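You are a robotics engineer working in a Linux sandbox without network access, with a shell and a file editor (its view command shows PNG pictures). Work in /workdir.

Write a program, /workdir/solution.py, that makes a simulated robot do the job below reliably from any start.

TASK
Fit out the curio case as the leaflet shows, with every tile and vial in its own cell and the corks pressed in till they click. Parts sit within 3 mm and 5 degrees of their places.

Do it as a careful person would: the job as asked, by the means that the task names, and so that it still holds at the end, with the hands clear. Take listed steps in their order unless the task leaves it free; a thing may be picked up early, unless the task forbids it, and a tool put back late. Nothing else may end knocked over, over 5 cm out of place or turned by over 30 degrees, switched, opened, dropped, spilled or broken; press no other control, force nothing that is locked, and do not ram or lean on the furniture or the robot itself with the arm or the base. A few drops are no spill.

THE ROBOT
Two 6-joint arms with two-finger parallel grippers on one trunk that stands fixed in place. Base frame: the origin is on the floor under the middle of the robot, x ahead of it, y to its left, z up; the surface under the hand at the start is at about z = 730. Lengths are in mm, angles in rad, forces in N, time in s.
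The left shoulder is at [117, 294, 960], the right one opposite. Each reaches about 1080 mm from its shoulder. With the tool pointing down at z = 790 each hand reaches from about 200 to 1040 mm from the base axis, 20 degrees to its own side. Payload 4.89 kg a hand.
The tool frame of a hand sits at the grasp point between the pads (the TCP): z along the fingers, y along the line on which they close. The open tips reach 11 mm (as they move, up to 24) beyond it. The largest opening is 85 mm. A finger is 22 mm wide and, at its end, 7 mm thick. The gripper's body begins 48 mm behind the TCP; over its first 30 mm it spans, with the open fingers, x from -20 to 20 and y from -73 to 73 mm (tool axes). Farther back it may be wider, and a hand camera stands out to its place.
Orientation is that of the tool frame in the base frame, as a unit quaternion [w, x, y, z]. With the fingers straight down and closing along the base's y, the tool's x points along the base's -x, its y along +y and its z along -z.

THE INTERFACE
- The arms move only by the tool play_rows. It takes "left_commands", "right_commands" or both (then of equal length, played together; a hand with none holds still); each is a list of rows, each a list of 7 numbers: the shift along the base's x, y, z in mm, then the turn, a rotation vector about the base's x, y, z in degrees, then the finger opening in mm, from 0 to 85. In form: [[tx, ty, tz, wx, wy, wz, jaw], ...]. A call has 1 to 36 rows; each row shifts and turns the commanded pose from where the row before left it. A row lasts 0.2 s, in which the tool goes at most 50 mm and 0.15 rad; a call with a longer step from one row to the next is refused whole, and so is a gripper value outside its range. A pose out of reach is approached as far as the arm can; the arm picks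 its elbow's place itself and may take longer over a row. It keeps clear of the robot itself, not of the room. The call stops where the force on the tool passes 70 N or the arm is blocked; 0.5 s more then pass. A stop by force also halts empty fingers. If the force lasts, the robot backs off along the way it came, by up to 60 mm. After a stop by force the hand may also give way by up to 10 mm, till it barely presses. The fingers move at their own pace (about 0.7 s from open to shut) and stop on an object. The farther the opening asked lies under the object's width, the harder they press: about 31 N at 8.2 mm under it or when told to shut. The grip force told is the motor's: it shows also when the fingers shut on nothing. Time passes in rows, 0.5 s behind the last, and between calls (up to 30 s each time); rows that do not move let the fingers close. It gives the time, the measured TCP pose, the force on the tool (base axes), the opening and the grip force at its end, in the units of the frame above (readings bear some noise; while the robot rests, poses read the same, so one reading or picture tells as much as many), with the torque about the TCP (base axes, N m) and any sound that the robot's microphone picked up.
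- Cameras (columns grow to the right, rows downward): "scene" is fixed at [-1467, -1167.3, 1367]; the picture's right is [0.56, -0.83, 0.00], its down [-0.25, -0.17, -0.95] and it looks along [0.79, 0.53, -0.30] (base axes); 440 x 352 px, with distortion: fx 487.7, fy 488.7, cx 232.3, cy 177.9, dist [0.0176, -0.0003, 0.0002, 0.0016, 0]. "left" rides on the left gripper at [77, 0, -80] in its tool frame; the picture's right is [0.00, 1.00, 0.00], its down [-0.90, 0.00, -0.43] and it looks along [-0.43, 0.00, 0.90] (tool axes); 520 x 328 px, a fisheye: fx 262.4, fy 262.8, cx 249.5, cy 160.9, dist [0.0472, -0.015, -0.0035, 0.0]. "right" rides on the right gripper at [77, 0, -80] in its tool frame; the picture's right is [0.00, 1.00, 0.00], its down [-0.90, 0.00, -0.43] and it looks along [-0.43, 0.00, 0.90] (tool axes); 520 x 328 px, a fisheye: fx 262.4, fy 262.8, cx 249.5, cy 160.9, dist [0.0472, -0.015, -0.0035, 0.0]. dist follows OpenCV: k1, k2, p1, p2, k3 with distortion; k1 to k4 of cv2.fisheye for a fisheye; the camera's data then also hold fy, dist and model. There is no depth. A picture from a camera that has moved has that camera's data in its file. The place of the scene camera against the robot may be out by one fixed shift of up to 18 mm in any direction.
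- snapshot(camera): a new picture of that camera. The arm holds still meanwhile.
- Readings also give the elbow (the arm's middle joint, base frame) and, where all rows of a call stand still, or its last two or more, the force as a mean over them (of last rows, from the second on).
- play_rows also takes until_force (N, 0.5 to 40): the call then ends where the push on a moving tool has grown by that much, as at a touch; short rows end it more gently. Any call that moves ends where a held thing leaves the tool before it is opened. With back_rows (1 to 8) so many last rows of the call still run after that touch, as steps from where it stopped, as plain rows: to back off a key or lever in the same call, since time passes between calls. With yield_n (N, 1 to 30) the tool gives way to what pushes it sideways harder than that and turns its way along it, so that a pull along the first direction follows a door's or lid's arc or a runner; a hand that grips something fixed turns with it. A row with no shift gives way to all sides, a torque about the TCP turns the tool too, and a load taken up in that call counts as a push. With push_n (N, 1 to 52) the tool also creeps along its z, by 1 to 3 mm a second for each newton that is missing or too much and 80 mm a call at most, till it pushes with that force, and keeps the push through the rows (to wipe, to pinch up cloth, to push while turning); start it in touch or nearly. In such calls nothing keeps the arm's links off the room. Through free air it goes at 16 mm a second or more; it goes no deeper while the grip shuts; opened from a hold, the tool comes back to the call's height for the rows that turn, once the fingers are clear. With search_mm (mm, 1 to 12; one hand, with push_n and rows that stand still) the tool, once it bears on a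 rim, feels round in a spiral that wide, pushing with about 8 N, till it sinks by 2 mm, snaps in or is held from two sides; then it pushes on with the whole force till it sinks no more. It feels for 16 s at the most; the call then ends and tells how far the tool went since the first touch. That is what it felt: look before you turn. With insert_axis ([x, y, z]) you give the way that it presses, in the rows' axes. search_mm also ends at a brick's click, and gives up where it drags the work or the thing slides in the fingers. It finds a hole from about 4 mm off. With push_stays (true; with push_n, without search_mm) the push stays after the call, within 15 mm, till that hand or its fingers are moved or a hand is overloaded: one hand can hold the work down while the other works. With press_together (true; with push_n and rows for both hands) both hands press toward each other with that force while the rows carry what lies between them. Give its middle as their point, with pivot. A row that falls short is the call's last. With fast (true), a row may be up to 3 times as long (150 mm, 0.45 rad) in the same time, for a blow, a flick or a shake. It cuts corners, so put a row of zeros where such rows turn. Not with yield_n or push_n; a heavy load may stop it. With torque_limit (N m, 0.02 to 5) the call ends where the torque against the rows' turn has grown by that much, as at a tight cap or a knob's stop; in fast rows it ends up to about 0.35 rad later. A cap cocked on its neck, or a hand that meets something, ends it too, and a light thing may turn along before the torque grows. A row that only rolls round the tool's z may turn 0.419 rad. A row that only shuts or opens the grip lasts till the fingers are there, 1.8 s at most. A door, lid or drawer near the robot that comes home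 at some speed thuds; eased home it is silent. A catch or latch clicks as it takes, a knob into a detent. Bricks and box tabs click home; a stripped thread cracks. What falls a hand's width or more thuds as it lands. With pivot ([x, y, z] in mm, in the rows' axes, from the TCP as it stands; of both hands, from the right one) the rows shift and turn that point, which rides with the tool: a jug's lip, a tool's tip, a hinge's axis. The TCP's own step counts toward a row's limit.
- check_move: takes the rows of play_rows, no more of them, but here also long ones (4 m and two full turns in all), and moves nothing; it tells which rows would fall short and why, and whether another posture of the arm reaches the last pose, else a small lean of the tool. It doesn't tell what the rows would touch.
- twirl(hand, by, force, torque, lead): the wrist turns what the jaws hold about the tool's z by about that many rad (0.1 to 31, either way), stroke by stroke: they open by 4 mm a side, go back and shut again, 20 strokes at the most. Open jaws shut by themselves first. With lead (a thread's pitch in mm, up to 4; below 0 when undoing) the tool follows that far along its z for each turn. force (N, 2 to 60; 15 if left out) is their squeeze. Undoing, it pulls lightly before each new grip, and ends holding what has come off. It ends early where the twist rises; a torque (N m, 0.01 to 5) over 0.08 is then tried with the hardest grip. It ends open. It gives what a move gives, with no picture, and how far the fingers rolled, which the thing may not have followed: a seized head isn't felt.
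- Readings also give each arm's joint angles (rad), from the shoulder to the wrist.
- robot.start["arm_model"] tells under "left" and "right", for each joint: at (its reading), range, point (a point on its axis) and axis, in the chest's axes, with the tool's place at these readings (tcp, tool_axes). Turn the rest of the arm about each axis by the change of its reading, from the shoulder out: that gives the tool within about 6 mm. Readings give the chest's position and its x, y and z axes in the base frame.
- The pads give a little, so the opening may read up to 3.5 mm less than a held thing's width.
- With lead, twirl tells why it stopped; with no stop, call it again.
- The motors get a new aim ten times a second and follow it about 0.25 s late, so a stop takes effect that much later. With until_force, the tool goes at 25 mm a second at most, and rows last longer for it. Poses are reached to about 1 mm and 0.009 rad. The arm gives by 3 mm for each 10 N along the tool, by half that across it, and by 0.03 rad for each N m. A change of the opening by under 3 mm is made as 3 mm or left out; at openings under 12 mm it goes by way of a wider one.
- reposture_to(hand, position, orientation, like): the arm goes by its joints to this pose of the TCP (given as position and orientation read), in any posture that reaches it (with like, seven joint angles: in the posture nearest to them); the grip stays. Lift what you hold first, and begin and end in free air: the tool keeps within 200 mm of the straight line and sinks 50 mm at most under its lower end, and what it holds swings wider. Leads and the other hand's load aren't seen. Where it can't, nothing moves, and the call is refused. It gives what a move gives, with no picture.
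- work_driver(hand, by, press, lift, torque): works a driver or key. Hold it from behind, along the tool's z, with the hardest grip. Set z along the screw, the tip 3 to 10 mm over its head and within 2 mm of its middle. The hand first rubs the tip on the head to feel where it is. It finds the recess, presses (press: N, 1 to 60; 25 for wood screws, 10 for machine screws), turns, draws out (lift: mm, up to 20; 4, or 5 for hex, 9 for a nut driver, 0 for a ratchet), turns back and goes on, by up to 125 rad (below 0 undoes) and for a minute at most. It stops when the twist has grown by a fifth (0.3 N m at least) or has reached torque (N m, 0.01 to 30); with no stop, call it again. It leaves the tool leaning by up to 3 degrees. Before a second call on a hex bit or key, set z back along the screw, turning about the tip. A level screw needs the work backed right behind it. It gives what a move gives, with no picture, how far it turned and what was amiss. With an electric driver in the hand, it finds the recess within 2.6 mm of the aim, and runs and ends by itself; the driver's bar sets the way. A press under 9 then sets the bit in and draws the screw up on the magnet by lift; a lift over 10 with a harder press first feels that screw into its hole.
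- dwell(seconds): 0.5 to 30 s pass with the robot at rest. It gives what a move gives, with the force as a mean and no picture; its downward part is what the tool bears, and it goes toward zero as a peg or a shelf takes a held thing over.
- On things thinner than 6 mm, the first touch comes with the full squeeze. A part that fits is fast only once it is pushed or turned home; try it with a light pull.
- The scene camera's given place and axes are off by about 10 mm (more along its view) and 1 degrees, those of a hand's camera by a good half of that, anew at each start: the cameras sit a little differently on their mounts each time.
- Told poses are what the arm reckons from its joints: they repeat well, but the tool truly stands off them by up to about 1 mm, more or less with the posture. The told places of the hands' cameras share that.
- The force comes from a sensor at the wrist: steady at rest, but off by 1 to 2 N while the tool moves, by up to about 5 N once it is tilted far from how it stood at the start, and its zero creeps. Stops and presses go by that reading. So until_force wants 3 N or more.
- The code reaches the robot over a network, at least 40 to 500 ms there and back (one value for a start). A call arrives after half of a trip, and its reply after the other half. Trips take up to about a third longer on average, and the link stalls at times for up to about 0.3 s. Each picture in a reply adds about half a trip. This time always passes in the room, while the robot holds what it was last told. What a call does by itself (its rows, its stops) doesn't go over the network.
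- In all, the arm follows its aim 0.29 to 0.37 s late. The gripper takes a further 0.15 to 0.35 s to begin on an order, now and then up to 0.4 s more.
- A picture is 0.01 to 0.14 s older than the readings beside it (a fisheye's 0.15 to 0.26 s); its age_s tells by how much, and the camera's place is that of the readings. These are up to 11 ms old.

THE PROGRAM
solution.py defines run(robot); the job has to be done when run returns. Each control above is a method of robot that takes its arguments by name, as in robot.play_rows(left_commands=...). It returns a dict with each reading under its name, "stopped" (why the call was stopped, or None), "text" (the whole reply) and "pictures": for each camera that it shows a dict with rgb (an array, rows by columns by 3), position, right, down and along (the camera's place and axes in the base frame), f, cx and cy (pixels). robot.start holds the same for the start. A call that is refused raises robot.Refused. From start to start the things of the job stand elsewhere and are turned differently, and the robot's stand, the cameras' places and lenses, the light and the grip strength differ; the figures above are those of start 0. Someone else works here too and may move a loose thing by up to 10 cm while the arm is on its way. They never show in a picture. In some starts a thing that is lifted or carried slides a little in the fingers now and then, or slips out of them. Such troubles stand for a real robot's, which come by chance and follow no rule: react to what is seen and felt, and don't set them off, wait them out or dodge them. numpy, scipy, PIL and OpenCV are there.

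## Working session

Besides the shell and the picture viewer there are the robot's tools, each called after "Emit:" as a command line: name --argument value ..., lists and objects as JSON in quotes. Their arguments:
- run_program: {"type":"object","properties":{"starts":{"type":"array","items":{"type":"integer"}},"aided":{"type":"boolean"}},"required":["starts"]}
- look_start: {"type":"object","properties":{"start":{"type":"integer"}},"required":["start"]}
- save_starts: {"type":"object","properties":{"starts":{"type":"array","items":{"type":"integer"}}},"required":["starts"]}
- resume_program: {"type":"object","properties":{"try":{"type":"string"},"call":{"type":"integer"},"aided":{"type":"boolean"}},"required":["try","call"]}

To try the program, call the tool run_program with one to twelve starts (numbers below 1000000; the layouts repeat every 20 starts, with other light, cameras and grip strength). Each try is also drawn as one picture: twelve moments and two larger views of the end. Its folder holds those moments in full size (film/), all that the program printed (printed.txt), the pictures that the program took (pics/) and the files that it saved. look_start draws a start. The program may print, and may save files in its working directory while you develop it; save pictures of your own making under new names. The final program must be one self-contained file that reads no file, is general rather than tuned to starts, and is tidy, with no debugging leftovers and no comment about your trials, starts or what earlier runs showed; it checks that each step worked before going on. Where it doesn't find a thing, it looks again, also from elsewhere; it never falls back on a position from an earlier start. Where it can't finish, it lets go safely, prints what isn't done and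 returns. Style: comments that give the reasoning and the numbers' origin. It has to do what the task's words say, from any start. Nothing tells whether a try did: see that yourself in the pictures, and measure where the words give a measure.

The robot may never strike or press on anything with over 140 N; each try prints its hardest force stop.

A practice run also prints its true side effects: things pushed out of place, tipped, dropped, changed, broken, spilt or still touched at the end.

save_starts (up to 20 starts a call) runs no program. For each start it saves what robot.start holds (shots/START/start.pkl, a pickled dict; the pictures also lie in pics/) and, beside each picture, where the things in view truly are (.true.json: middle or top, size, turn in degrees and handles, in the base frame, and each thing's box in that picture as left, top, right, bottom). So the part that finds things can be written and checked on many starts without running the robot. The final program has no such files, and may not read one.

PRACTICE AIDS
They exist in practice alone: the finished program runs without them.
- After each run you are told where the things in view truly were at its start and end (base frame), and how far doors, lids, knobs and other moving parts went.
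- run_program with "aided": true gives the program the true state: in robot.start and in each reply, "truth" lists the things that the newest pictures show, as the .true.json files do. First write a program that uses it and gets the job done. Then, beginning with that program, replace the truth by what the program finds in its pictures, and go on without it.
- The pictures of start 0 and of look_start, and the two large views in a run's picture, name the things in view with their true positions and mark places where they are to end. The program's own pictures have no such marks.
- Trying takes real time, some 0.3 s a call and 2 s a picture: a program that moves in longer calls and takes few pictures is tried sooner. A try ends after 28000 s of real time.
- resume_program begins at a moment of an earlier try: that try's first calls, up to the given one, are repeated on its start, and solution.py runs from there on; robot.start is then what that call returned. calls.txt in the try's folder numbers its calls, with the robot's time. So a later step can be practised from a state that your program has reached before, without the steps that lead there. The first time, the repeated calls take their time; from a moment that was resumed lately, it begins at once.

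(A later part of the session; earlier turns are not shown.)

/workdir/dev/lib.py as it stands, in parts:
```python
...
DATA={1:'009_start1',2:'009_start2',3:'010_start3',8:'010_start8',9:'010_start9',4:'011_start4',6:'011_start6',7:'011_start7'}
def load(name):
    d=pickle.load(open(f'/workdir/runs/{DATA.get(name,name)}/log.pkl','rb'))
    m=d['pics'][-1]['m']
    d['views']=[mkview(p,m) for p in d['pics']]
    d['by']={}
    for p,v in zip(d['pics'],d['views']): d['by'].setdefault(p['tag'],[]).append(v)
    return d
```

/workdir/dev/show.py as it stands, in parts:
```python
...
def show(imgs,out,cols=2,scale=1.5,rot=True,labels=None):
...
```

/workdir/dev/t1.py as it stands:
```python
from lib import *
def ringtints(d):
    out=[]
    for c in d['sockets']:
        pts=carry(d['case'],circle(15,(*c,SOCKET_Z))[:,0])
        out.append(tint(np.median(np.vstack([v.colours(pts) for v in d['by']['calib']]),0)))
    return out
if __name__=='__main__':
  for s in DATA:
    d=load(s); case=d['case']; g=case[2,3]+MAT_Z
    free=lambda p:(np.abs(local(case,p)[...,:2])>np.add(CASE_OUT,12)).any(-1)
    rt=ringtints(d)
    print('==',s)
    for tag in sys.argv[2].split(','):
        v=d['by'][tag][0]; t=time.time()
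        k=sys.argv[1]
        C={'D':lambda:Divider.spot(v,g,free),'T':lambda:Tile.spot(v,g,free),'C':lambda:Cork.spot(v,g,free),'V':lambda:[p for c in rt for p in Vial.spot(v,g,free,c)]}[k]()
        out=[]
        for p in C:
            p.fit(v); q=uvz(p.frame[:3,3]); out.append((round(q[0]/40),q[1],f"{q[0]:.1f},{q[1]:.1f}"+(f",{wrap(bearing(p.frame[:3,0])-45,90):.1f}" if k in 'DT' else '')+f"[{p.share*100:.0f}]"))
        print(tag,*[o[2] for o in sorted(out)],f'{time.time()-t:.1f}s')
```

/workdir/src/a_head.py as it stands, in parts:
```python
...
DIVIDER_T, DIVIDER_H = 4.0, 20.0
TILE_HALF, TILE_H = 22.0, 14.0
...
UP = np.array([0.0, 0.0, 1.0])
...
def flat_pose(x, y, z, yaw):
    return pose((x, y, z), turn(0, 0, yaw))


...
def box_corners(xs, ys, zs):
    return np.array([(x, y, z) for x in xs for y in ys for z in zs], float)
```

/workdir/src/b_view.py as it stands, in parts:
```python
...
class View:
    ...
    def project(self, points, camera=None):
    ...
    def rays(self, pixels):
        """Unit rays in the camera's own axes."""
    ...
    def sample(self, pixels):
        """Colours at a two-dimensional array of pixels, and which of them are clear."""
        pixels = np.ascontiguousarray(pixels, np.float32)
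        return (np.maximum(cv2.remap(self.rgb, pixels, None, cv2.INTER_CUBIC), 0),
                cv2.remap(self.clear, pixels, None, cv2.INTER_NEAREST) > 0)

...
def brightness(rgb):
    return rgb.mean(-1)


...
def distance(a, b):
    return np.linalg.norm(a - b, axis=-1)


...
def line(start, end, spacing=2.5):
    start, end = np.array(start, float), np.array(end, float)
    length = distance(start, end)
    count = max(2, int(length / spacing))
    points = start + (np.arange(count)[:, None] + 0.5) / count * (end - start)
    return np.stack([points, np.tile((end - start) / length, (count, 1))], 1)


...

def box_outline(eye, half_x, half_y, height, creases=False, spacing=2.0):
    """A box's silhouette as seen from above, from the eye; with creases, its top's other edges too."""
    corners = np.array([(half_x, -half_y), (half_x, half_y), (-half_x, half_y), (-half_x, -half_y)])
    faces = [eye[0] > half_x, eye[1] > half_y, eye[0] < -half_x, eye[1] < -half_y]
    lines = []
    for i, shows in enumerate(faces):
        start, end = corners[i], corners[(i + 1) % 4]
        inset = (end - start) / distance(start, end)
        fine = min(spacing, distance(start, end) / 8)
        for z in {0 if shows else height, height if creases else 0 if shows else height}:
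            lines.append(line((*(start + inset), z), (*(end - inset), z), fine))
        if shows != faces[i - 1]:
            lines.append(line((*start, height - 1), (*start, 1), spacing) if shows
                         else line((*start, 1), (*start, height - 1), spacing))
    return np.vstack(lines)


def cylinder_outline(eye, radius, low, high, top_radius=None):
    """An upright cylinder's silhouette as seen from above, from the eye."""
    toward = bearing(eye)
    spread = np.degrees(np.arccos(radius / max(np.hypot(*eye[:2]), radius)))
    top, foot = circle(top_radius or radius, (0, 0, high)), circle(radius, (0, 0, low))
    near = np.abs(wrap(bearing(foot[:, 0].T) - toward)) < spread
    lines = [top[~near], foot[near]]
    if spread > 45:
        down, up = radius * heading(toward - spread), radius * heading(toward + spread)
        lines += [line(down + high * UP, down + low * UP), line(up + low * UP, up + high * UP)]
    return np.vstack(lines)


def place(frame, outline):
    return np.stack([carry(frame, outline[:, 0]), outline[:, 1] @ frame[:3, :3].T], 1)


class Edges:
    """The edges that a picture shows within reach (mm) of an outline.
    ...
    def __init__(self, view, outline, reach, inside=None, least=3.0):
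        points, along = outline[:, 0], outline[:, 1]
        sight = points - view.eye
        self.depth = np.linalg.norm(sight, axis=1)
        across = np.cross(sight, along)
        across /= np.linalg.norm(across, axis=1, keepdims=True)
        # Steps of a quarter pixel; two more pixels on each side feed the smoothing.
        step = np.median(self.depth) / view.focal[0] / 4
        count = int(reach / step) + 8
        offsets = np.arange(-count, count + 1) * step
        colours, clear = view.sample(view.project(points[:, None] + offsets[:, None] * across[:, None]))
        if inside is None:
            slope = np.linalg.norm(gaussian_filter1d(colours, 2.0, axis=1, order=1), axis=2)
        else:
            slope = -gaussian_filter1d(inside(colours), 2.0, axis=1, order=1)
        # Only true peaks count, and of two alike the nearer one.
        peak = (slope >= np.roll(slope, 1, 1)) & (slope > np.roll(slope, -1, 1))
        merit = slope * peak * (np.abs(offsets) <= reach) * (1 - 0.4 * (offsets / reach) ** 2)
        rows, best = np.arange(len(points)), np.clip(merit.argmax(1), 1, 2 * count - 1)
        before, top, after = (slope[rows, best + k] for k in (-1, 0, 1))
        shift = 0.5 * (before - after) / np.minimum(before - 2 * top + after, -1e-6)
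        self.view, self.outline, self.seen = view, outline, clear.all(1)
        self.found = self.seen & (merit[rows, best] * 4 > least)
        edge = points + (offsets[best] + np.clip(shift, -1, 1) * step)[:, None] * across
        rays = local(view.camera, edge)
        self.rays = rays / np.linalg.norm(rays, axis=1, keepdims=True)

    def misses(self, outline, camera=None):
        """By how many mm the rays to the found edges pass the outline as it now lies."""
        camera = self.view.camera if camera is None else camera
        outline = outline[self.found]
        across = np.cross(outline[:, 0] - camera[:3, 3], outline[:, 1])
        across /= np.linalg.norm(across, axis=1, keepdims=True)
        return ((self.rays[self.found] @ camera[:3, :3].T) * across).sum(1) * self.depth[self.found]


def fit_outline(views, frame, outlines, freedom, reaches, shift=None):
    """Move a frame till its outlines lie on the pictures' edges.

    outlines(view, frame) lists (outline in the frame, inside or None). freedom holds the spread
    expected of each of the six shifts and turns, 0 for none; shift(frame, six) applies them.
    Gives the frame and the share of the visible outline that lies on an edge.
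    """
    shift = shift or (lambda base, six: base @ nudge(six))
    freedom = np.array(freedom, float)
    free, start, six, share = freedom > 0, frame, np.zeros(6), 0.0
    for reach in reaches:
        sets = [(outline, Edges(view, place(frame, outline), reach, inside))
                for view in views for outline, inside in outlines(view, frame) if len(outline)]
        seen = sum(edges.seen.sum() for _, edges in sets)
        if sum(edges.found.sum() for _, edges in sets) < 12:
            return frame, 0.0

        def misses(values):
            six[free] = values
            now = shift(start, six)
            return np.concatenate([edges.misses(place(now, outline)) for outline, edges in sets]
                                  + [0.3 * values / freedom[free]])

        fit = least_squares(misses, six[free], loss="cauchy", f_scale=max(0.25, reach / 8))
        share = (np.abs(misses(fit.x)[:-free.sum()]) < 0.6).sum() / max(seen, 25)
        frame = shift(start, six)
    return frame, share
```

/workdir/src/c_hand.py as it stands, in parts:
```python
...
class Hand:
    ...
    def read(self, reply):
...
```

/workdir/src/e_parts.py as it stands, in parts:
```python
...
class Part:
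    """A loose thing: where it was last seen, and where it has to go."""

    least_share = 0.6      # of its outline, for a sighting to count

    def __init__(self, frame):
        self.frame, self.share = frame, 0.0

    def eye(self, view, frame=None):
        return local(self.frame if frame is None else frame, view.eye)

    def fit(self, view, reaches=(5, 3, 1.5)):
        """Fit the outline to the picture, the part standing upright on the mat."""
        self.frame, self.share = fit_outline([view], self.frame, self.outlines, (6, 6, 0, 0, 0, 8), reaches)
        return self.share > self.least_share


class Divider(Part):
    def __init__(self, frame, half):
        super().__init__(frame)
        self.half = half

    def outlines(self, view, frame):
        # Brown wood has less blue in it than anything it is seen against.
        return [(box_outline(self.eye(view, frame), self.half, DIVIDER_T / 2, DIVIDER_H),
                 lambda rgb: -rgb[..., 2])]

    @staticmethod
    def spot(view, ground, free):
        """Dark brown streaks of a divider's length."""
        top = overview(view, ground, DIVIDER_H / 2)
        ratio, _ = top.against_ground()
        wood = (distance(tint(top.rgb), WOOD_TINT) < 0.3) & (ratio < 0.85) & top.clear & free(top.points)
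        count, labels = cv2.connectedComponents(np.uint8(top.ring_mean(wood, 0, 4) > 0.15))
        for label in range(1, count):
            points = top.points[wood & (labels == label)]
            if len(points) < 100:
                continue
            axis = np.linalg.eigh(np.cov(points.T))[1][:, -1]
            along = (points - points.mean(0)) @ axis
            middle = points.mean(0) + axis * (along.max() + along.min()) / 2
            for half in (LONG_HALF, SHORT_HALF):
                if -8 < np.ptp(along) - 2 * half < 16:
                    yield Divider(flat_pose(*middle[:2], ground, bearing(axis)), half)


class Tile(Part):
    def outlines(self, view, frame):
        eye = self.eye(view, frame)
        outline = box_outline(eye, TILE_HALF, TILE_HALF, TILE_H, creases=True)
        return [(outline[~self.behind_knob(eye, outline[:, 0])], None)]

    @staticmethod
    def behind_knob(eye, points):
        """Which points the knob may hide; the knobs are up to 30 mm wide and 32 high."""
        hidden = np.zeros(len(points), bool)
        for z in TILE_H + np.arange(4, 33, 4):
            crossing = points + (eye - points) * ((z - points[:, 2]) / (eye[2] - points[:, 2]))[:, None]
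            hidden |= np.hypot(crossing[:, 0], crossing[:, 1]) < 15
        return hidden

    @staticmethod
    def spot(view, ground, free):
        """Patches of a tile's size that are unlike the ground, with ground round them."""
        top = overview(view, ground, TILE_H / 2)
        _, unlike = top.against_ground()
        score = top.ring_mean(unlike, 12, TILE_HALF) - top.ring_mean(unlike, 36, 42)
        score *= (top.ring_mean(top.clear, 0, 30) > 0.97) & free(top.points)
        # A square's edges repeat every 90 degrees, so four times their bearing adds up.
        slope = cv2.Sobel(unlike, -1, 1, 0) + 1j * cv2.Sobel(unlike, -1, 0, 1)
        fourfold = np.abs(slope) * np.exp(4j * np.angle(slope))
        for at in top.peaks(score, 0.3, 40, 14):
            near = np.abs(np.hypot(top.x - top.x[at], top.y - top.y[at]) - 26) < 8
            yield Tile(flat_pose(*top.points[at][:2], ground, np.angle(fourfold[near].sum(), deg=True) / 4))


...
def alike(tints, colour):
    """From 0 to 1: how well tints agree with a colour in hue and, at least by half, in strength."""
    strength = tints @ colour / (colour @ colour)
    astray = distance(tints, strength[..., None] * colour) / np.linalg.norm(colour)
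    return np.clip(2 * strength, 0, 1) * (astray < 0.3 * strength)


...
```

View /workdir/pics/v.png

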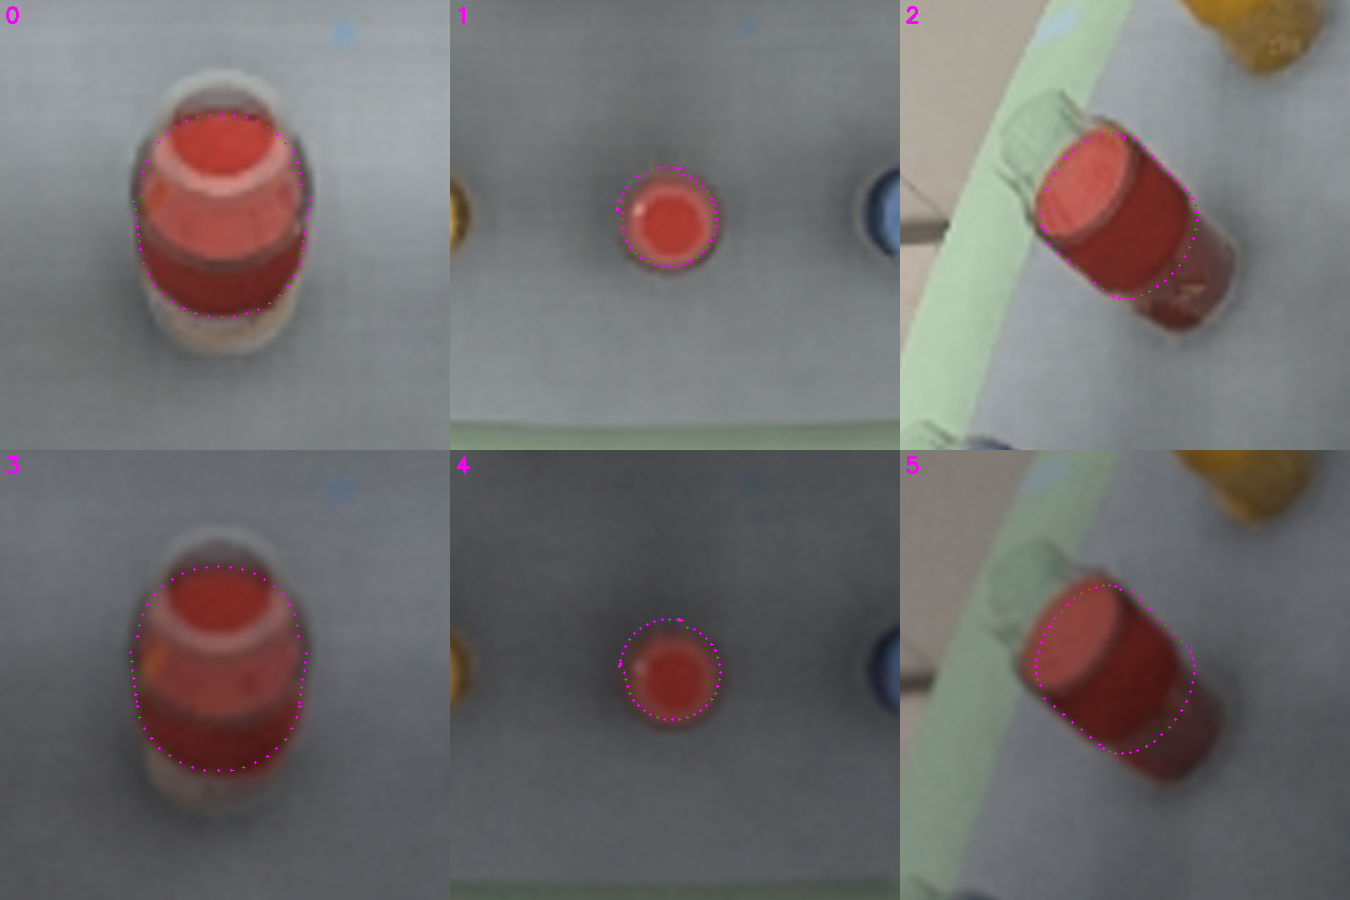

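```bash
cd /workdir; python3 - <<'E'
s=open('src/b_view.py').read()
a=s.index('def box_outline'); b=s.index('def cylinder_outline')
s=s[:a]+'''def box_outline(eye, half_x, half_y, height):
    """A box seen from the eye, above it: its top's far edges, its top's near edges, and the edges
    that end the side faces in view."""
    corners = np.array([(half_x, -half_y), (half_x, half_y), (-half_x, half_y), (-half_x, -half_y)])
    shows = [eye[0] > half_x, eye[1] > half_y, eye[0] < -half_x, eye[1] < -half_y]
    far, near, sides = ([np.zeros((0, 2, 3))] for _ in range(3))
    for i in range(4):
        start, end = np.r_[corners[i], 0], np.r_[corners[(i + 1) % 4], 0]
        length = distance(start, end)
        inset = (end - start) / length
        foot = line(start + inset, end - inset, min(2.0, length / 12))
        (near if shows[i] else far).append(foot + [height * UP, 0 * UP])
        if shows[i]:
            sides.append(foot)
        if shows[i] != shows[i - 1]:
            ends = (start + (height - 1) * UP, start + UP)
            sides.append(line(*(ends if shows[i] else ends[::-1])))
    return np.vstack(far), np.vstack(near), np.vstack(sides)


'''+s[b:]
open('src/b_view.py','w').write(s)
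s=open('src/e_parts.py').read()
s=s.replace('''        return [(box_outline(self.eye(view, frame), self.half, DIVIDER_T / 2, DIVIDER_H),
                 lambda rgb: -rgb[..., 2])]''','''        far, _, sides = box_outline(self.eye(view, frame), self.half, DIVIDER_T / 2, DIVIDER_H)
        return [(np.vstack([far, sides]), lambda rgb: -rgb[..., 2])]''')
s=s.replace('''        outline = box_outline(eye, TILE_HALF, TILE_HALF, TILE_H, creases=True)
        return [(outline[~self.behind_knob(eye, outline[:, 0])], None)]''','''        # The sides are black, darker than both the top and the ground.
        return [(outline[~self.behind_knob(eye, outline[:, 0])], inside) for outline, inside in
                zip(box_outline(eye, TILE_HALF, TILE_HALF, TILE_H),
                    (None, brightness, lambda rgb: -brightness(rgb)))]''')
s=s.replace('''    """From 0 to 1: how well tints agree with a colour in hue and, at least by half, in strength."""''','''    """Which tints have a colour's hue and, though blur or glass may pale them, enough of it."""''')
s=s.replace("return np.clip(2 * strength, 0, 1) * (astray < 0.3 * strength)","return (strength > 0.4) & (astray < 0.3 * strength)")
s=s.replace("reaches=(5, 3, 1.5)","reaches=(8, 4, 1.5)")
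open('src/e_parts.py','w').write(s)
E
cd dev; python3 t1.py T wideL,tile,wideR | sed -E 's/ [-0-9.,]+\[[0-3]?[0-9]\]//g' ; python3 t1.py V wideR,vial,wideL | sed -E 's/ [-0-9.,]+\[[0-2]?[0-9]\]//g'
```

```text
== 1
wideL 465.9,704.6,-0.5[82] 465.4,789.7,-1.7[82] 465.2,874.2,2.4[66] 545.7,704.8,-3.1[88] 545.2,789.8,-4.8[51] 544.9,875.3,6.1[61] 625.9,705.0,7.3[81] 625.8,790.5,4.7[80] 625.6,875.6,1.7[71] 0.3s
tile 466.2,704.8,-0.1[90] 465.9,790.0,-2.1[98] 465.6,875.0,2.0[86] 546.3,709.2,-2.2[66] 546.1,790.2,-5.3[98] 626.5,705.2,6.8[67] 626.4,790.4,4.9[67] 0.2s
wideR 467.6,706.4,-0.0[71] 460.1,791.5,-1.2[40] 0.4s
== 2
wideL 465.8,703.7,1.6[49] 465.7,789.1,-0.7[63] 465.9,874.0,2.9[67] 545.5,703.8,-2.8[76] 544.9,789.0,-4.6[45] 545.2,874.2,5.7[54] 625.7,703.3,7.4[67] 626.2,789.2,3.9[71] 0.3s
tile 465.2,703.9,-0.2[82] 465.3,789.2,-1.6[95] 465.4,873.9,1.9[75] 545.4,703.7,-2.9[90] 545.8,789.1,-5.0[95] 625.6,703.6,7.1[67] 626.2,789.0,4.9[82] 0.2s
wideR 468.7,703.8,-1.0[64] 0.3s
== 3
wideL 441.5,1020.8,-16.2[43] 466.8,704.9,-1.4[54] 470.5,789.9,-0.3[41] 465.3,875.0,2.8[58] 546.0,705.2,-3.2[69] 545.5,790.6,-6.1[54] 545.2,876.3,7.0[60] 626.3,705.4,7.4[77] 626.2,791.1,4.5[78] 625.8,876.9,2.7[76] 0.4s
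tile 466.1,705.1,-0.1[88] 465.8,790.3,-2.4[94] 465.2,875.3,1.9[77] 546.5,710.4,-2.9[67] 546.4,790.9,-5.3[93] 627.0,705.6,6.8[58] 627.6,791.4,4.7[76] 0.3s
wideR 468.8,707.0,-0.6[65] 0.3s
== 8
wideL 464.6,704.3,-1.6[48] 464.4,789.8,0.2[66] 464.3,874.7,2.7[66] 544.3,704.4,-2.6[77] 543.8,789.6,-5.7[50] 544.2,875.2,6.4[53] 624.4,704.3,7.6[72] 624.7,789.7,4.7[77] 624.8,874.9,2.6[81] 0.3s
tile 464.6,704.5,0.0[87] 464.7,790.0,-1.9[98] 464.9,874.9,2.5[80] 544.7,709.3,-2.6[71] 545.1,789.7,-4.9[97] 624.9,704.3,7.2[66] 625.0,789.4,5.1[74] 0.2s
wideR 464.8,703.8,-0.3[66] 465.1,788.6,-1.2[65] 0.3s
== 9
wideL 466.4,704.0,-0.7[49] 465.8,790.1,-0.1[46] 466.1,875.8,4.2[65] 545.4,704.6,-3.0[64] 544.0,790.3,-3.6[44] 545.8,875.0,6.3[52] 625.7,704.1,7.1[66] 626.2,790.4,4.8[73] 626.5,875.8,2.1[74] 0.3s
tile 465.2,704.4,-0.1[87] 465.3,789.6,-1.8[81] 465.5,874.9,2.4[76] 545.4,709.2,-2.2[63] 545.8,789.7,-4.9[90] 626.6,704.1,7.2[59] 625.9,789.3,4.9[67] 0.2s
wideR 98.6,1040.3,8.9[55] 467.7,703.4,0.7[49] 0.4s
== 4
wideL 465.8,705.0,0.6[61] 465.5,790.5,-0.3[61] 465.2,875.9,3.6[65] 545.1,705.0,-3.2[67] 544.0,790.0,-3.7[44] 544.9,875.4,6.6[60] 625.5,705.1,6.9[70] 625.7,790.6,4.9[85] 625.7,875.5,2.5[67] 0.4s
tile 465.7,704.9,-0.1[82] 465.7,790.3,-2.1[97] 465.7,875.3,2.4[77] 545.8,705.1,-2.9[92] 546.0,790.3,-5.0[95] 626.0,704.9,7.2[67] 626.3,790.2,5.0[73] 0.3s
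wideR 466.4,705.0,-0.7[69] 466.6,790.0,-1.6[64] 546.3,704.6,-3.1[67] 0.3s
== 6
wideL 466.3,703.6,-0.1[47] 465.3,789.4,-1.5[48] 464.9,874.5,2.1[53] 544.9,704.5,-3.1[66] 543.3,789.9,-4.0[43] 544.5,874.9,5.9[42] 624.9,703.8,7.2[65] 625.4,790.5,4.6[67] 625.5,876.0,1.8[69] 0.3s
tile 465.1,704.1,-0.1[75] 465.0,789.1,-2.2[86] 465.0,874.0,1.9[75] 544.7,708.9,-3.0[51] 545.5,789.5,-4.6[86] 626.2,704.1,6.9[58] 625.3,789.1,4.8[66] 0.3s
wideR 466.5,705.6,-3.3[48] 546.1,704.4,-1.6[69] 0.3s
== 7
wideL 465.6,704.1,0.2[48] 465.3,790.0,-1.1[53] 465.0,874.9,2.6[54] 502.1,1021.6,-10.1[48] 545.1,705.0,-3.0[62] 543.5,790.2,-5.0[45] 545.0,875.6,6.0[54] 625.0,704.6,7.8[69] 625.4,790.0,4.5[75] 625.7,876.2,2.9[69] 0.4s
tile 465.0,705.0,-0.0[81] 465.0,790.4,-1.8[86] 465.1,875.4,2.2[77] 464.8,966.9,0.5[42] 545.2,710.4,-3.1[60] 545.4,790.4,-5.2[90] 625.3,705.0,6.9[63] 625.6,790.1,5.2[62] 0.3s
wideR 466.8,704.2,1.0[45] 467.0,789.7,-0.2[54] 546.2,704.7,-3.0[75] 0.4s
== 1
wideR -9.2,688.9[43] 49.2,688.9[54] 110.4,690.3[50] 0.3s
vial -10.0,690.4[83] 50.5,690.8[83] 86.3,754.6[31] 111.3,691.1[83] 0.2s
wideL 547.1,706.3[37] 633.2,709.0[43] 627.9,875.8[37] 0.2s
== 2
wideR -9.0,687.9[44] 49.0,687.6[54] 114.8,688.1[54] 0.3s
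vial -9.9,689.9[76] 50.3,690.0[83] 110.9,690.0[87] 0.2s
wideL 546.5,705.0[33] 0.2s
== 3
wideR -9.1,689.2[52] 51.6,691.2[50] 110.2,690.7[54] 191.1,1038.8[37] 0.3s
vial -10.2,690.5[83] 50.2,691.0[78] 111.0,691.2[70] 0.3s
wideL 546.2,706.4[37] 633.9,709.7[44] 627.7,876.6[30] 0.3s
== 8
wideR -10.6,688.7[50] 47.6,687.8[54] 108.8,689.4[56] 0.3s
vial -10.9,690.5[83] 49.6,690.4[81] 110.3,690.1[87] 0.2s
wideL 545.1,705.8[33] 629.1,880.4[43] 0.2s
== 9
wideR -10.3,691.0[54] 48.6,688.5[59] 110.0,689.2[48] 451.7,776.4[30] 0.3s
vial -10.7,690.7[85] 49.9,690.8[87] 110.8,690.6[80] 0.2s
wideL 545.6,707.2[37] 633.0,708.8[44] 628.0,874.9[31] 0.3s
== 4
wideR -9.6,688.8[50] 48.6,688.1[54] 109.9,690.3[52] 0.3s
vial -10.1,690.6[81] 50.2,690.7[89] 110.9,690.7[83] 0.2s
wideL 545.1,706.4[35] 633.2,708.7[48] 627.8,875.7[31] 0.2s
== 6
wideR -9.5,687.6[44] 48.9,687.3[54] 110.5,690.0[50] 0.3s
vial -10.7,689.9[78] 50.1,689.9[80] 110.9,689.9[78] 0.3s
wideL 545.3,706.0[31] 632.8,708.1[54] 0.2s
== 7
wideR -9.5,690.1[44] 50.8,690.4[57] 109.7,690.6[46] 0.3s
vial -10.4,690.8[81] 49.9,690.9[83] 110.5,690.7[80] 0.2s
wideL 544.5,706.7[41] 0.2s
```

```bash
cd /workdir; python3 - <<'E'
s=open('src/b_view.py').read()
s=s.replace('''        self.view, self.outline, self.seen = view, outline, clear.all(1)
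''','''        self.view, self.outline, self.seen = view, outline, clear.all(1)
        self.across, self.slope, self.step = across, slope * clear, step
''')
s=s.replace('''    def misses(self, outline, camera=None):''','''    def votes(self, shifts):
        """How much edge lies under the outline for each of many ways to shift its points."""
        index = np.round((shifts * self.across).sum(-1) / self.step).astype(int) + self.slope.shape[1] // 2
        strength = np.sqrt(np.maximum(self.slope, 0))
        return strength[np.arange(len(strength)), np.clip(index, 0, strength.shape[1] - 1)].sum(-1)

    def misses(self, outline, camera=None):''')
s=s.replace('''def fit_outline(''','''def slide_outline(view, frame, outlines, reach, swing):
    """Try all shifts within reach, and turns within swing, in the frame's plane; keep the best.
    This does not get caught on the wrong one of two parallel edges, as a fit may."""
    ticks = np.linspace(-1, 1, 17)
    tries = box_corners(reach * ticks, reach * ticks, np.unique(swing * ticks[::2]))
    votes = np.zeros(len(tries))
    for outline, inside in outlines(view, frame):
        if len(outline):
            round_z = np.radians(np.cross(UP, outline[:, 0]))
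            shifts = tries[:, None] * (1, 1, 0) + tries[:, None, 2:] * round_z
            edges = Edges(view, place(frame, outline), 1.5 * reach, inside)
            votes += edges.votes(shifts @ frame[:3, :3].T)
    x, y, yaw = tries[votes.argmax()]
    return frame @ flat_pose(x, y, 0, yaw)


def fit_outline(''')
s=s.replace('''        share = (np.abs(misses(fit.x)[:-free.sum()]) < 0.6).sum() / max(seen, 25)''','''        pixel = 4 * sets[0][1].step
        share = (np.abs(misses(fit.x)[:-free.sum()]) < max(0.6, 0.8 * pixel)).sum() / max(seen, 25)''')
open('src/b_view.py','w').write(s)
s=open('src/e_parts.py').read()
s=s.replace('''    def fit(self, view, reaches=(8, 4, 1.5)):''','''    def fit(self, view):''')
s=s.replace('''        self.frame, self.share = fit_outline([view], self.frame, self.outlines, (6, 6, 0, 0, 0, 8), reaches)''','''        frame = slide_outline(view, self.frame, self.outlines, 8, self.swing)
        self.frame, self.share = fit_outline([view], frame, self.outlines,
                                             (6, 6, 0, 0, 0, self.swing), (2.5, 1.5))''')
s=s.replace('''    least_share = 0.6 ''','''    swing = 0              # how far its first estimate may be turned; 0 for round things
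    least_share = 0.6 ''')
s=s.replace('''class Divider(Part):
''','''class Divider(Part):
    swing = 2

''').replace('''class Tile(Part):
''','''class Tile(Part):
    swing = 10

''')
open('src/e_parts.py','w').write(s)
E
cd dev; python3 t1.py T wideL,tile,wideR | sed -E 's/ [-0-9.,]+\[[0-3]?[0-9]\]//g' ; python3 t1.py V wideR,wideL | sed -E 's/ [-0-9.,]+\[[0-3]?[0-9]\]//g';  python3 t1.py C wideR,wideL,div | sed -E 's/ [-0-9.,]+\[[0-4]?[0-9]\]//g'; python3 t1.py D wideR,div2,wideL | head -8
```

```text
== 1
wideL 465.9,704.6,-0.5[92] 465.4,789.7,-1.6[97] 465.2,874.4,2.6[97] 545.7,704.8,-3.1[99] 545.7,790.0,-5.8[76] 544.9,875.3,6.1[90] 625.9,705.0,7.3[88] 625.8,790.2,4.8[97] 625.6,875.6,1.6[94] 0.5s
tile 466.2,704.8,-0.2[87] 465.9,790.0,-2.1[98] 465.5,875.0,2.0[98] 546.3,705.0,-3.2[87] 546.1,790.2,-5.2[98] 627.4,705.2,6.9[72] 626.4,790.4,4.9[85] 0.3s
wideR -29.1,817.2,3.1[43] 77.8,780.2,-0.8[55] 102.4,893.6,-2.7[46] 178.4,1056.5,3.2[52] 457.9,791.5,-0.6[77] 467.6,706.9,-1.0[93] 547.6,706.9,-3.5[91] 0.5s
== 2
wideL 465.8,703.7,1.7[74] 465.7,789.1,-0.7[78] 465.9,874.0,2.9[94] 545.5,703.8,-2.8[82] 546.0,789.3,-5.8[67] 545.4,874.3,7.2[87] 625.7,703.3,7.3[84] 626.2,789.2,3.9[95] 0.4s
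tile 465.2,703.9,-0.2[79] 465.3,789.2,-1.6[95] 465.3,874.0,1.9[77] 545.4,703.7,-3.0[91] 545.8,789.1,-5.0[98] 625.6,703.6,7.1[66] 626.2,788.9,4.8[93] 0.3s
wideR -31.3,817.0,1.7[45] 77.6,778.2,-1.2[48] 468.7,704.1,-1.5[81] 469.2,789.3,-1.7[95] 0.4s
== 3
wideL 439.6,1027.7,-16.2[67] 466.8,704.9,-1.5[82] 465.5,789.9,-0.7[85] 465.3,875.0,2.8[91] 546.0,705.2,-3.2[73] 545.5,790.6,-6.2[76] 545.1,876.3,7.3[90] 626.3,705.4,7.4[85] 626.2,790.8,4.7[95] 625.9,876.9,2.7[95] 0.6s
tile 466.1,705.1,-0.0[85] 465.8,790.3,-2.4[95] 465.2,875.3,1.9[77] 546.4,705.3,-2.9[82] 546.4,790.9,-5.3[95] 627.0,705.6,6.7[64] 627.6,791.4,4.8[94] 0.3s
wideR -31.8,817.4,2.4[46] 77.8,779.4,0.4[42] 202.9,1020.0,7.0[62] 468.8,707.1,-0.9[83] 0.3s
== 8
wideL 464.6,704.3,-1.9[76] 464.4,789.8,0.3[73] 464.3,874.8,2.8[84] 544.3,704.4,-2.6[82] 545.1,789.8,-5.9[67] 544.2,875.3,6.5[92] 624.4,704.3,7.6[83] 624.7,789.6,4.7[98] 624.8,874.9,2.6[97] 0.4s
tile 464.7,704.5,-0.0[89] 464.7,790.0,-1.9[99] 464.9,874.9,2.5[90] 544.9,704.5,-3.1[98] 545.1,789.7,-4.9[98] 624.8,704.3,7.2[66] 625.0,789.4,5.1[85] 0.3s
wideR -32.8,817.3,1.8[42] 76.7,784.5,0.0[49] 464.8,703.8,-0.3[87] 465.0,788.6,-1.3[93] 0.3s
== 9
wideL 466.5,704.0,-0.7[62] 465.6,789.7,-1.4[65] 466.0,875.8,4.2[79] 545.4,704.6,-3.0[68] 544.0,790.3,-3.7[62] 545.8,875.0,6.4[75] 625.7,704.0,7.1[80] 626.2,790.5,4.7[85] 626.5,875.8,2.2[90] 0.4s
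tile 465.2,708.9,-0.1[87] 465.3,789.6,-1.8[80] 465.5,874.9,2.4[78] 545.4,704.3,-2.9[87] 545.8,789.7,-5.0[91] 625.5,704.2,7.0[65] 625.9,789.3,4.9[80] 0.3s
wideR -51.3,892.2,6.0[40] 76.1,784.5,0.3[44] 98.6,1040.3,8.9[65] 458.8,789.1,0.8[55] 467.7,703.5,0.7[82] 0.4s
== 4
wideL 422.3,1006.7,0.9[40] 465.6,705.0,-0.1[83] 465.5,790.6,-0.3[85] 465.2,875.9,3.6[83] 545.2,705.0,-3.2[71] 545.8,790.8,-6.8[69] 544.8,875.4,6.5[86] 625.5,705.1,6.9[82] 625.7,790.6,4.9[99] 625.7,875.5,2.3[96] 0.5s
tile 465.7,704.9,-0.1[79] 465.7,790.3,-2.1[97] 465.8,876.4,2.3[74] 545.8,705.0,-3.0[90] 546.0,790.3,-5.0[96] 625.9,704.9,7.1[69] 626.3,790.2,5.1[92] 0.3s
wideR -31.7,817.5,2.9[44] 78.2,785.1,-0.1[41] 466.4,705.0,-0.9[92] 466.6,790.0,-1.6[93] 546.3,704.6,-3.1[74] 0.4s
== 6
wideL 466.3,703.6,-0.1[61] 465.3,789.4,-1.5[61] 464.9,874.5,2.0[70] 544.9,704.5,-3.0[66] 546.5,790.5,-5.0[66] 544.0,874.9,6.9[69] 624.9,703.7,7.1[71] 625.4,790.6,4.7[88] 625.5,876.1,1.7[83] 0.5s
tile 465.1,704.1,-0.1[75] 465.0,789.1,-2.3[85] 465.0,874.0,1.9[75] 545.0,704.1,-3.2[68] 545.5,789.5,-4.6[93] 624.8,704.3,7.0[57] 625.3,789.2,4.8[74] 0.3s
wideR 457.2,789.5,2.8[47] 467.5,704.7,-0.3[83] 546.0,704.4,-1.6[85] 0.4s
== 7
wideL 465.6,704.0,0.3[66] 465.3,790.0,-1.3[82] 465.0,875.0,2.6[79] 495.1,1063.0,-9.5[47] 502.1,1021.6,-10.1[58] 545.1,705.0,-3.0[67] 545.8,790.5,-6.4[69] 545.0,875.4,6.0[80] 625.0,704.7,7.8[83] 625.4,790.0,4.6[93] 625.7,876.3,2.9[89] 0.5s
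tile 465.0,705.0,-0.0[80] 465.1,790.5,-1.9[86] 465.1,876.4,2.2[80] 463.7,968.8,1.2[55] 545.5,705.0,-2.9[86] 545.4,790.4,-5.2[92] 625.3,705.0,7.0[63] 626.3,790.4,5.9[81] 0.4s
wideR -31.8,817.8,3.3[48] -0.7,681.7,-18.7[47] 77.0,783.8,-0.4[61] 120.2,702.9,-9.4[41] 466.1,705.5,-2.7[84] 467.0,789.7,-0.2[92] 546.2,704.7,-2.9[92] 0.4s
== 1
wideR -9.2,690.0[52] 49.2,688.9[65] 110.4,690.3[59] 452.8,780.2[46] 0.2s
wideL 546.5,705.7[48] 630.8,708.3[52] 627.9,875.8[40] 0.2s
== 2
wideR -9.4,690.4[56] 49.8,687.5[59] 110.4,689.5[43] 455.1,776.4[48] 0.2s
wideL 545.8,704.9[43] 0.2s
== 3
wideR -9.0,689.2[59] 51.7,691.2[62] 110.3,690.7[61] 194.0,1046.4[50] 452.8,780.2[54] 0.2s
wideL 633.9,709.7[63] 0.2s
== 8
wideR -10.9,690.5[54] 47.8,688.1[65] 108.8,689.5[65] 451.3,777.3[57] 0.2s
wideL 542.9,707.0[48] 0.2s
== 9
wideR -10.2,691.0[57] 48.5,688.5[69] 110.0,689.3[59] 451.8,776.6[56] 0.2s
wideL 476.6,778.1[41] 544.5,706.8[54] 633.2,708.6[61] 0.2s
== 4
wideR -10.0,690.8[56] 49.1,688.3[48] 109.7,689.9[72] 554.2,704.2[52] 0.2s
wideL 545.2,706.2[48] 633.2,708.6[59] 0.2s
== 6
wideR -9.3,687.6[44] 49.5,687.1[54] 110.6,690.0[63] 0.2s
wideL 544.9,706.3[43] 632.8,708.1[69] 0.2s
== 7
wideR -9.5,689.4[56] 50.8,690.3[80] 109.7,690.4[65] 451.9,778.0[44] 0.2s
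wideL 463.7,1022.7[50] 545.1,706.6[48] 0.2s
== 1
wideR 112.5,687.4[54] 231.6,678.5[85] 287.2,678.9[87] 342.4,678.9[89] 461.4,778.5[52] 0.2s
wideL 230.4,676.6[87] 285.3,676.7[78] 340.6,677.3[80] 479.8,717.1[57] 633.5,895.3[59] 0.2s
div 0.1s
== 2
wideR 112.2,686.2[57] 231.9,676.0[80] 287.3,676.5[83] 343.1,676.7[78] 0.1s
wideL 230.1,677.9[83] 284.8,677.2[76] 340.1,677.3[83] 450.9,690.3[72] 0.2s
div 0.1s
== 3
wideR 84.0,759.4[67] 231.9,678.8[91] 287.7,679.3[83] 343.4,679.2[87] 461.5,779.7[50] 0.2s
wideL 231.0,677.1[80] 285.9,677.4[76] 340.9,677.7[78] 450.4,691.6[74] 634.6,895.8[50] 0.2s
div 0.1s
== 8
wideR 82.5,758.4[74] 229.7,677.1[91] 285.0,677.3[89] 340.2,677.0[83] 475.5,775.6[59] 560.2,703.6[66] 0.2s
wideL 227.2,678.6[74] 282.8,678.1[83] 338.1,678.1[80] 449.1,690.9[65] 477.2,719.7[57] 478.3,801.9[54] 632.9,892.6[51] 0.2s
div 0.1s
== 9
wideR 84.4,758.0[59] 104.6,1049.8[52] 231.4,677.1[85] 286.5,677.0[91] 342.3,676.9[80] 0.2s
wideL 228.9,679.1[70] 284.3,678.9[74] 339.5,677.9[74] 451.0,691.5[70] 479.1,718.3[63] 634.5,894.3[57] 0.2s
div 0.1s
== 4
wideR 83.7,758.2[59] 230.9,678.2[78] 286.2,678.0[83] 341.5,677.8[85] 0.1s
wideL 229.8,678.5[76] 284.9,678.6[70] 340.0,678.0[85] 479.0,717.9[57] 477.8,802.9[50] 634.3,894.2[50] 0.2s
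div 0.1s
== 6
wideR 98.8,1004.5[91] 230.9,677.3[78] 286.3,677.2[83] 341.9,676.7[74] 0.1s
wideL 229.1,677.9[72] 284.1,677.8[72] 339.5,677.9[80] 633.6,894.0[52] 0.1s
div 0.1s
== 7
wideR 83.2,758.7[65] 83.6,794.7[65] 230.8,677.4[89] 286.4,677.7[83] 341.5,677.5[65] 0.1s
wideL 229.0,678.2[80] 284.2,678.1[80] 339.4,678.3[76] 450.3,691.3[61] 479.4,717.8[59] 477.9,802.5[54] 633.8,894.3[59] 0.1s
div 0.1s
== 1
wideR 23.7,760.0,-0.2[99] 23.6,796.9,-0.4[93] 23.3,833.9,-0.1[92] 23.5,871.0,-0.3[92] 23.2,907.8,-0.3[92] 0.2s
div2 24.2,797.1,-0.2[87] 24.0,834.2,-0.3[86] 23.9,871.4,-0.4[81] 23.8,908.2,-0.2[87] 0.2s
wideL 0.1s
== 2
wideR 24.0,758.9,0.2[98] 24.0,796.5,-0.1[98] 24.0,833.2,0.1[93] 24.2,870.0,-0.0[91] 24.2,907.2,-0.1[92] 0.2s
div2 23.8,796.4,0.2[89] 24.0,833.5,0.1[85] 23.9,870.8,0.0[77] 24.0,907.6,0.0[90] 0.2s
wideL 0.1s
```

```bash
cd /workdir/dev; cat > t3.py <<'E'
from t1 import *
def quads(view):
    grey=brightness(view.rgb)
    paper=cv2.morphologyEx(cv2.blur(view.rgb.min(-1),(3,3)),cv2.MORPH_CLOSE,np.ones((151,151)))
    ink=np.uint8((grey<0.62*paper)&(view.clear>0))
    ink=cv2.morphologyEx(ink,cv2.MORPH_CLOSE,np.ones((3,3)))
    out=[]
    for c in cv2.findContours(ink,cv2.RETR_LIST,cv2.CHAIN_APPROX_NONE)[0]:
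        hull=cv2.convexHull(c)
        q=cv2.approxPolyDP(hull,0.04*cv2.arcLength(hull,True),True)
        if len(q)==4 and cv2.contourArea(c)>max(900,0.85*cv2.contourArea(hull)): out.append(q[:,0].astype(float))
    return out,ink
ims=[];L=[]
for s in DATA:
    d=load(s)
    for tag in ('leaf','leaf2'):
        v=d['by'][tag][0]; Q,ink=quads(v)
        print(s,tag,[int(cv2.contourArea(q.astype(np.float32))) for q in Q])
        if s in (4,6,7):
          for q in sorted(Q,key=lambda q:-cv2.contourArea(q.astype(np.float32)))[:2]:
            r=v.rays(q); n=r[:,:2]/r[:,2:]
            k=np.argmax(q.sum(1)); n=np.roll(n,-k,0)
            H=cv2.getPerspectiveTransform(np.float32([(-106,-81),(106,-81),(106,81),(-106,81)]),n.astype(np.float32))
            x,y=np.meshgrid(np.arange(-115,115,.6),np.arange(-90,90,.6)); P=np.stack([x,y,0*x+1],-1)@H.T
            ims.append(v.sample(v.project(P,np.eye(4)))[0]); L.append(f'{s} {tag}')
show(ims,'../pics/v.png',cols=4,scale=1,rot=False,labels=L)
E
python3 t3.py
```

```text
1 leaf [1725, 1844, 1776, 1740, 1442, 2084, 3228]
1 leaf2 [977, 1090, 3827, 2041, 6752]
2 leaf [1150, 1580, 1874, 2862, 1363]
2 leaf2 [1448, 1641, 4986]
3 leaf [1214, 2037, 2074, 1908, 1420, 2512, 3198]
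3 leaf2 [2071, 2371, 6687]
8 leaf [1813, 1632, 2222, 2859]
8 leaf2 [1155, 1037, 3310, 2300, 6246]
9 leaf [1935, 2298, 2228, 1921, 2897]
9 leaf2 [3032, 5155, 5197]
4 leaf [1880, 1810, 1870, 2045, 2568, 2695]
4 leaf2 [3400, 1914, 3649, 6475]
6 leaf [2385, 2300, 2859, 2775]
6 leaf2 [4158, 3674, 7581]
7 leaf [1906, 1850, 3130, 2091, 1506]
7 leaf2 [1666, 5337]
```

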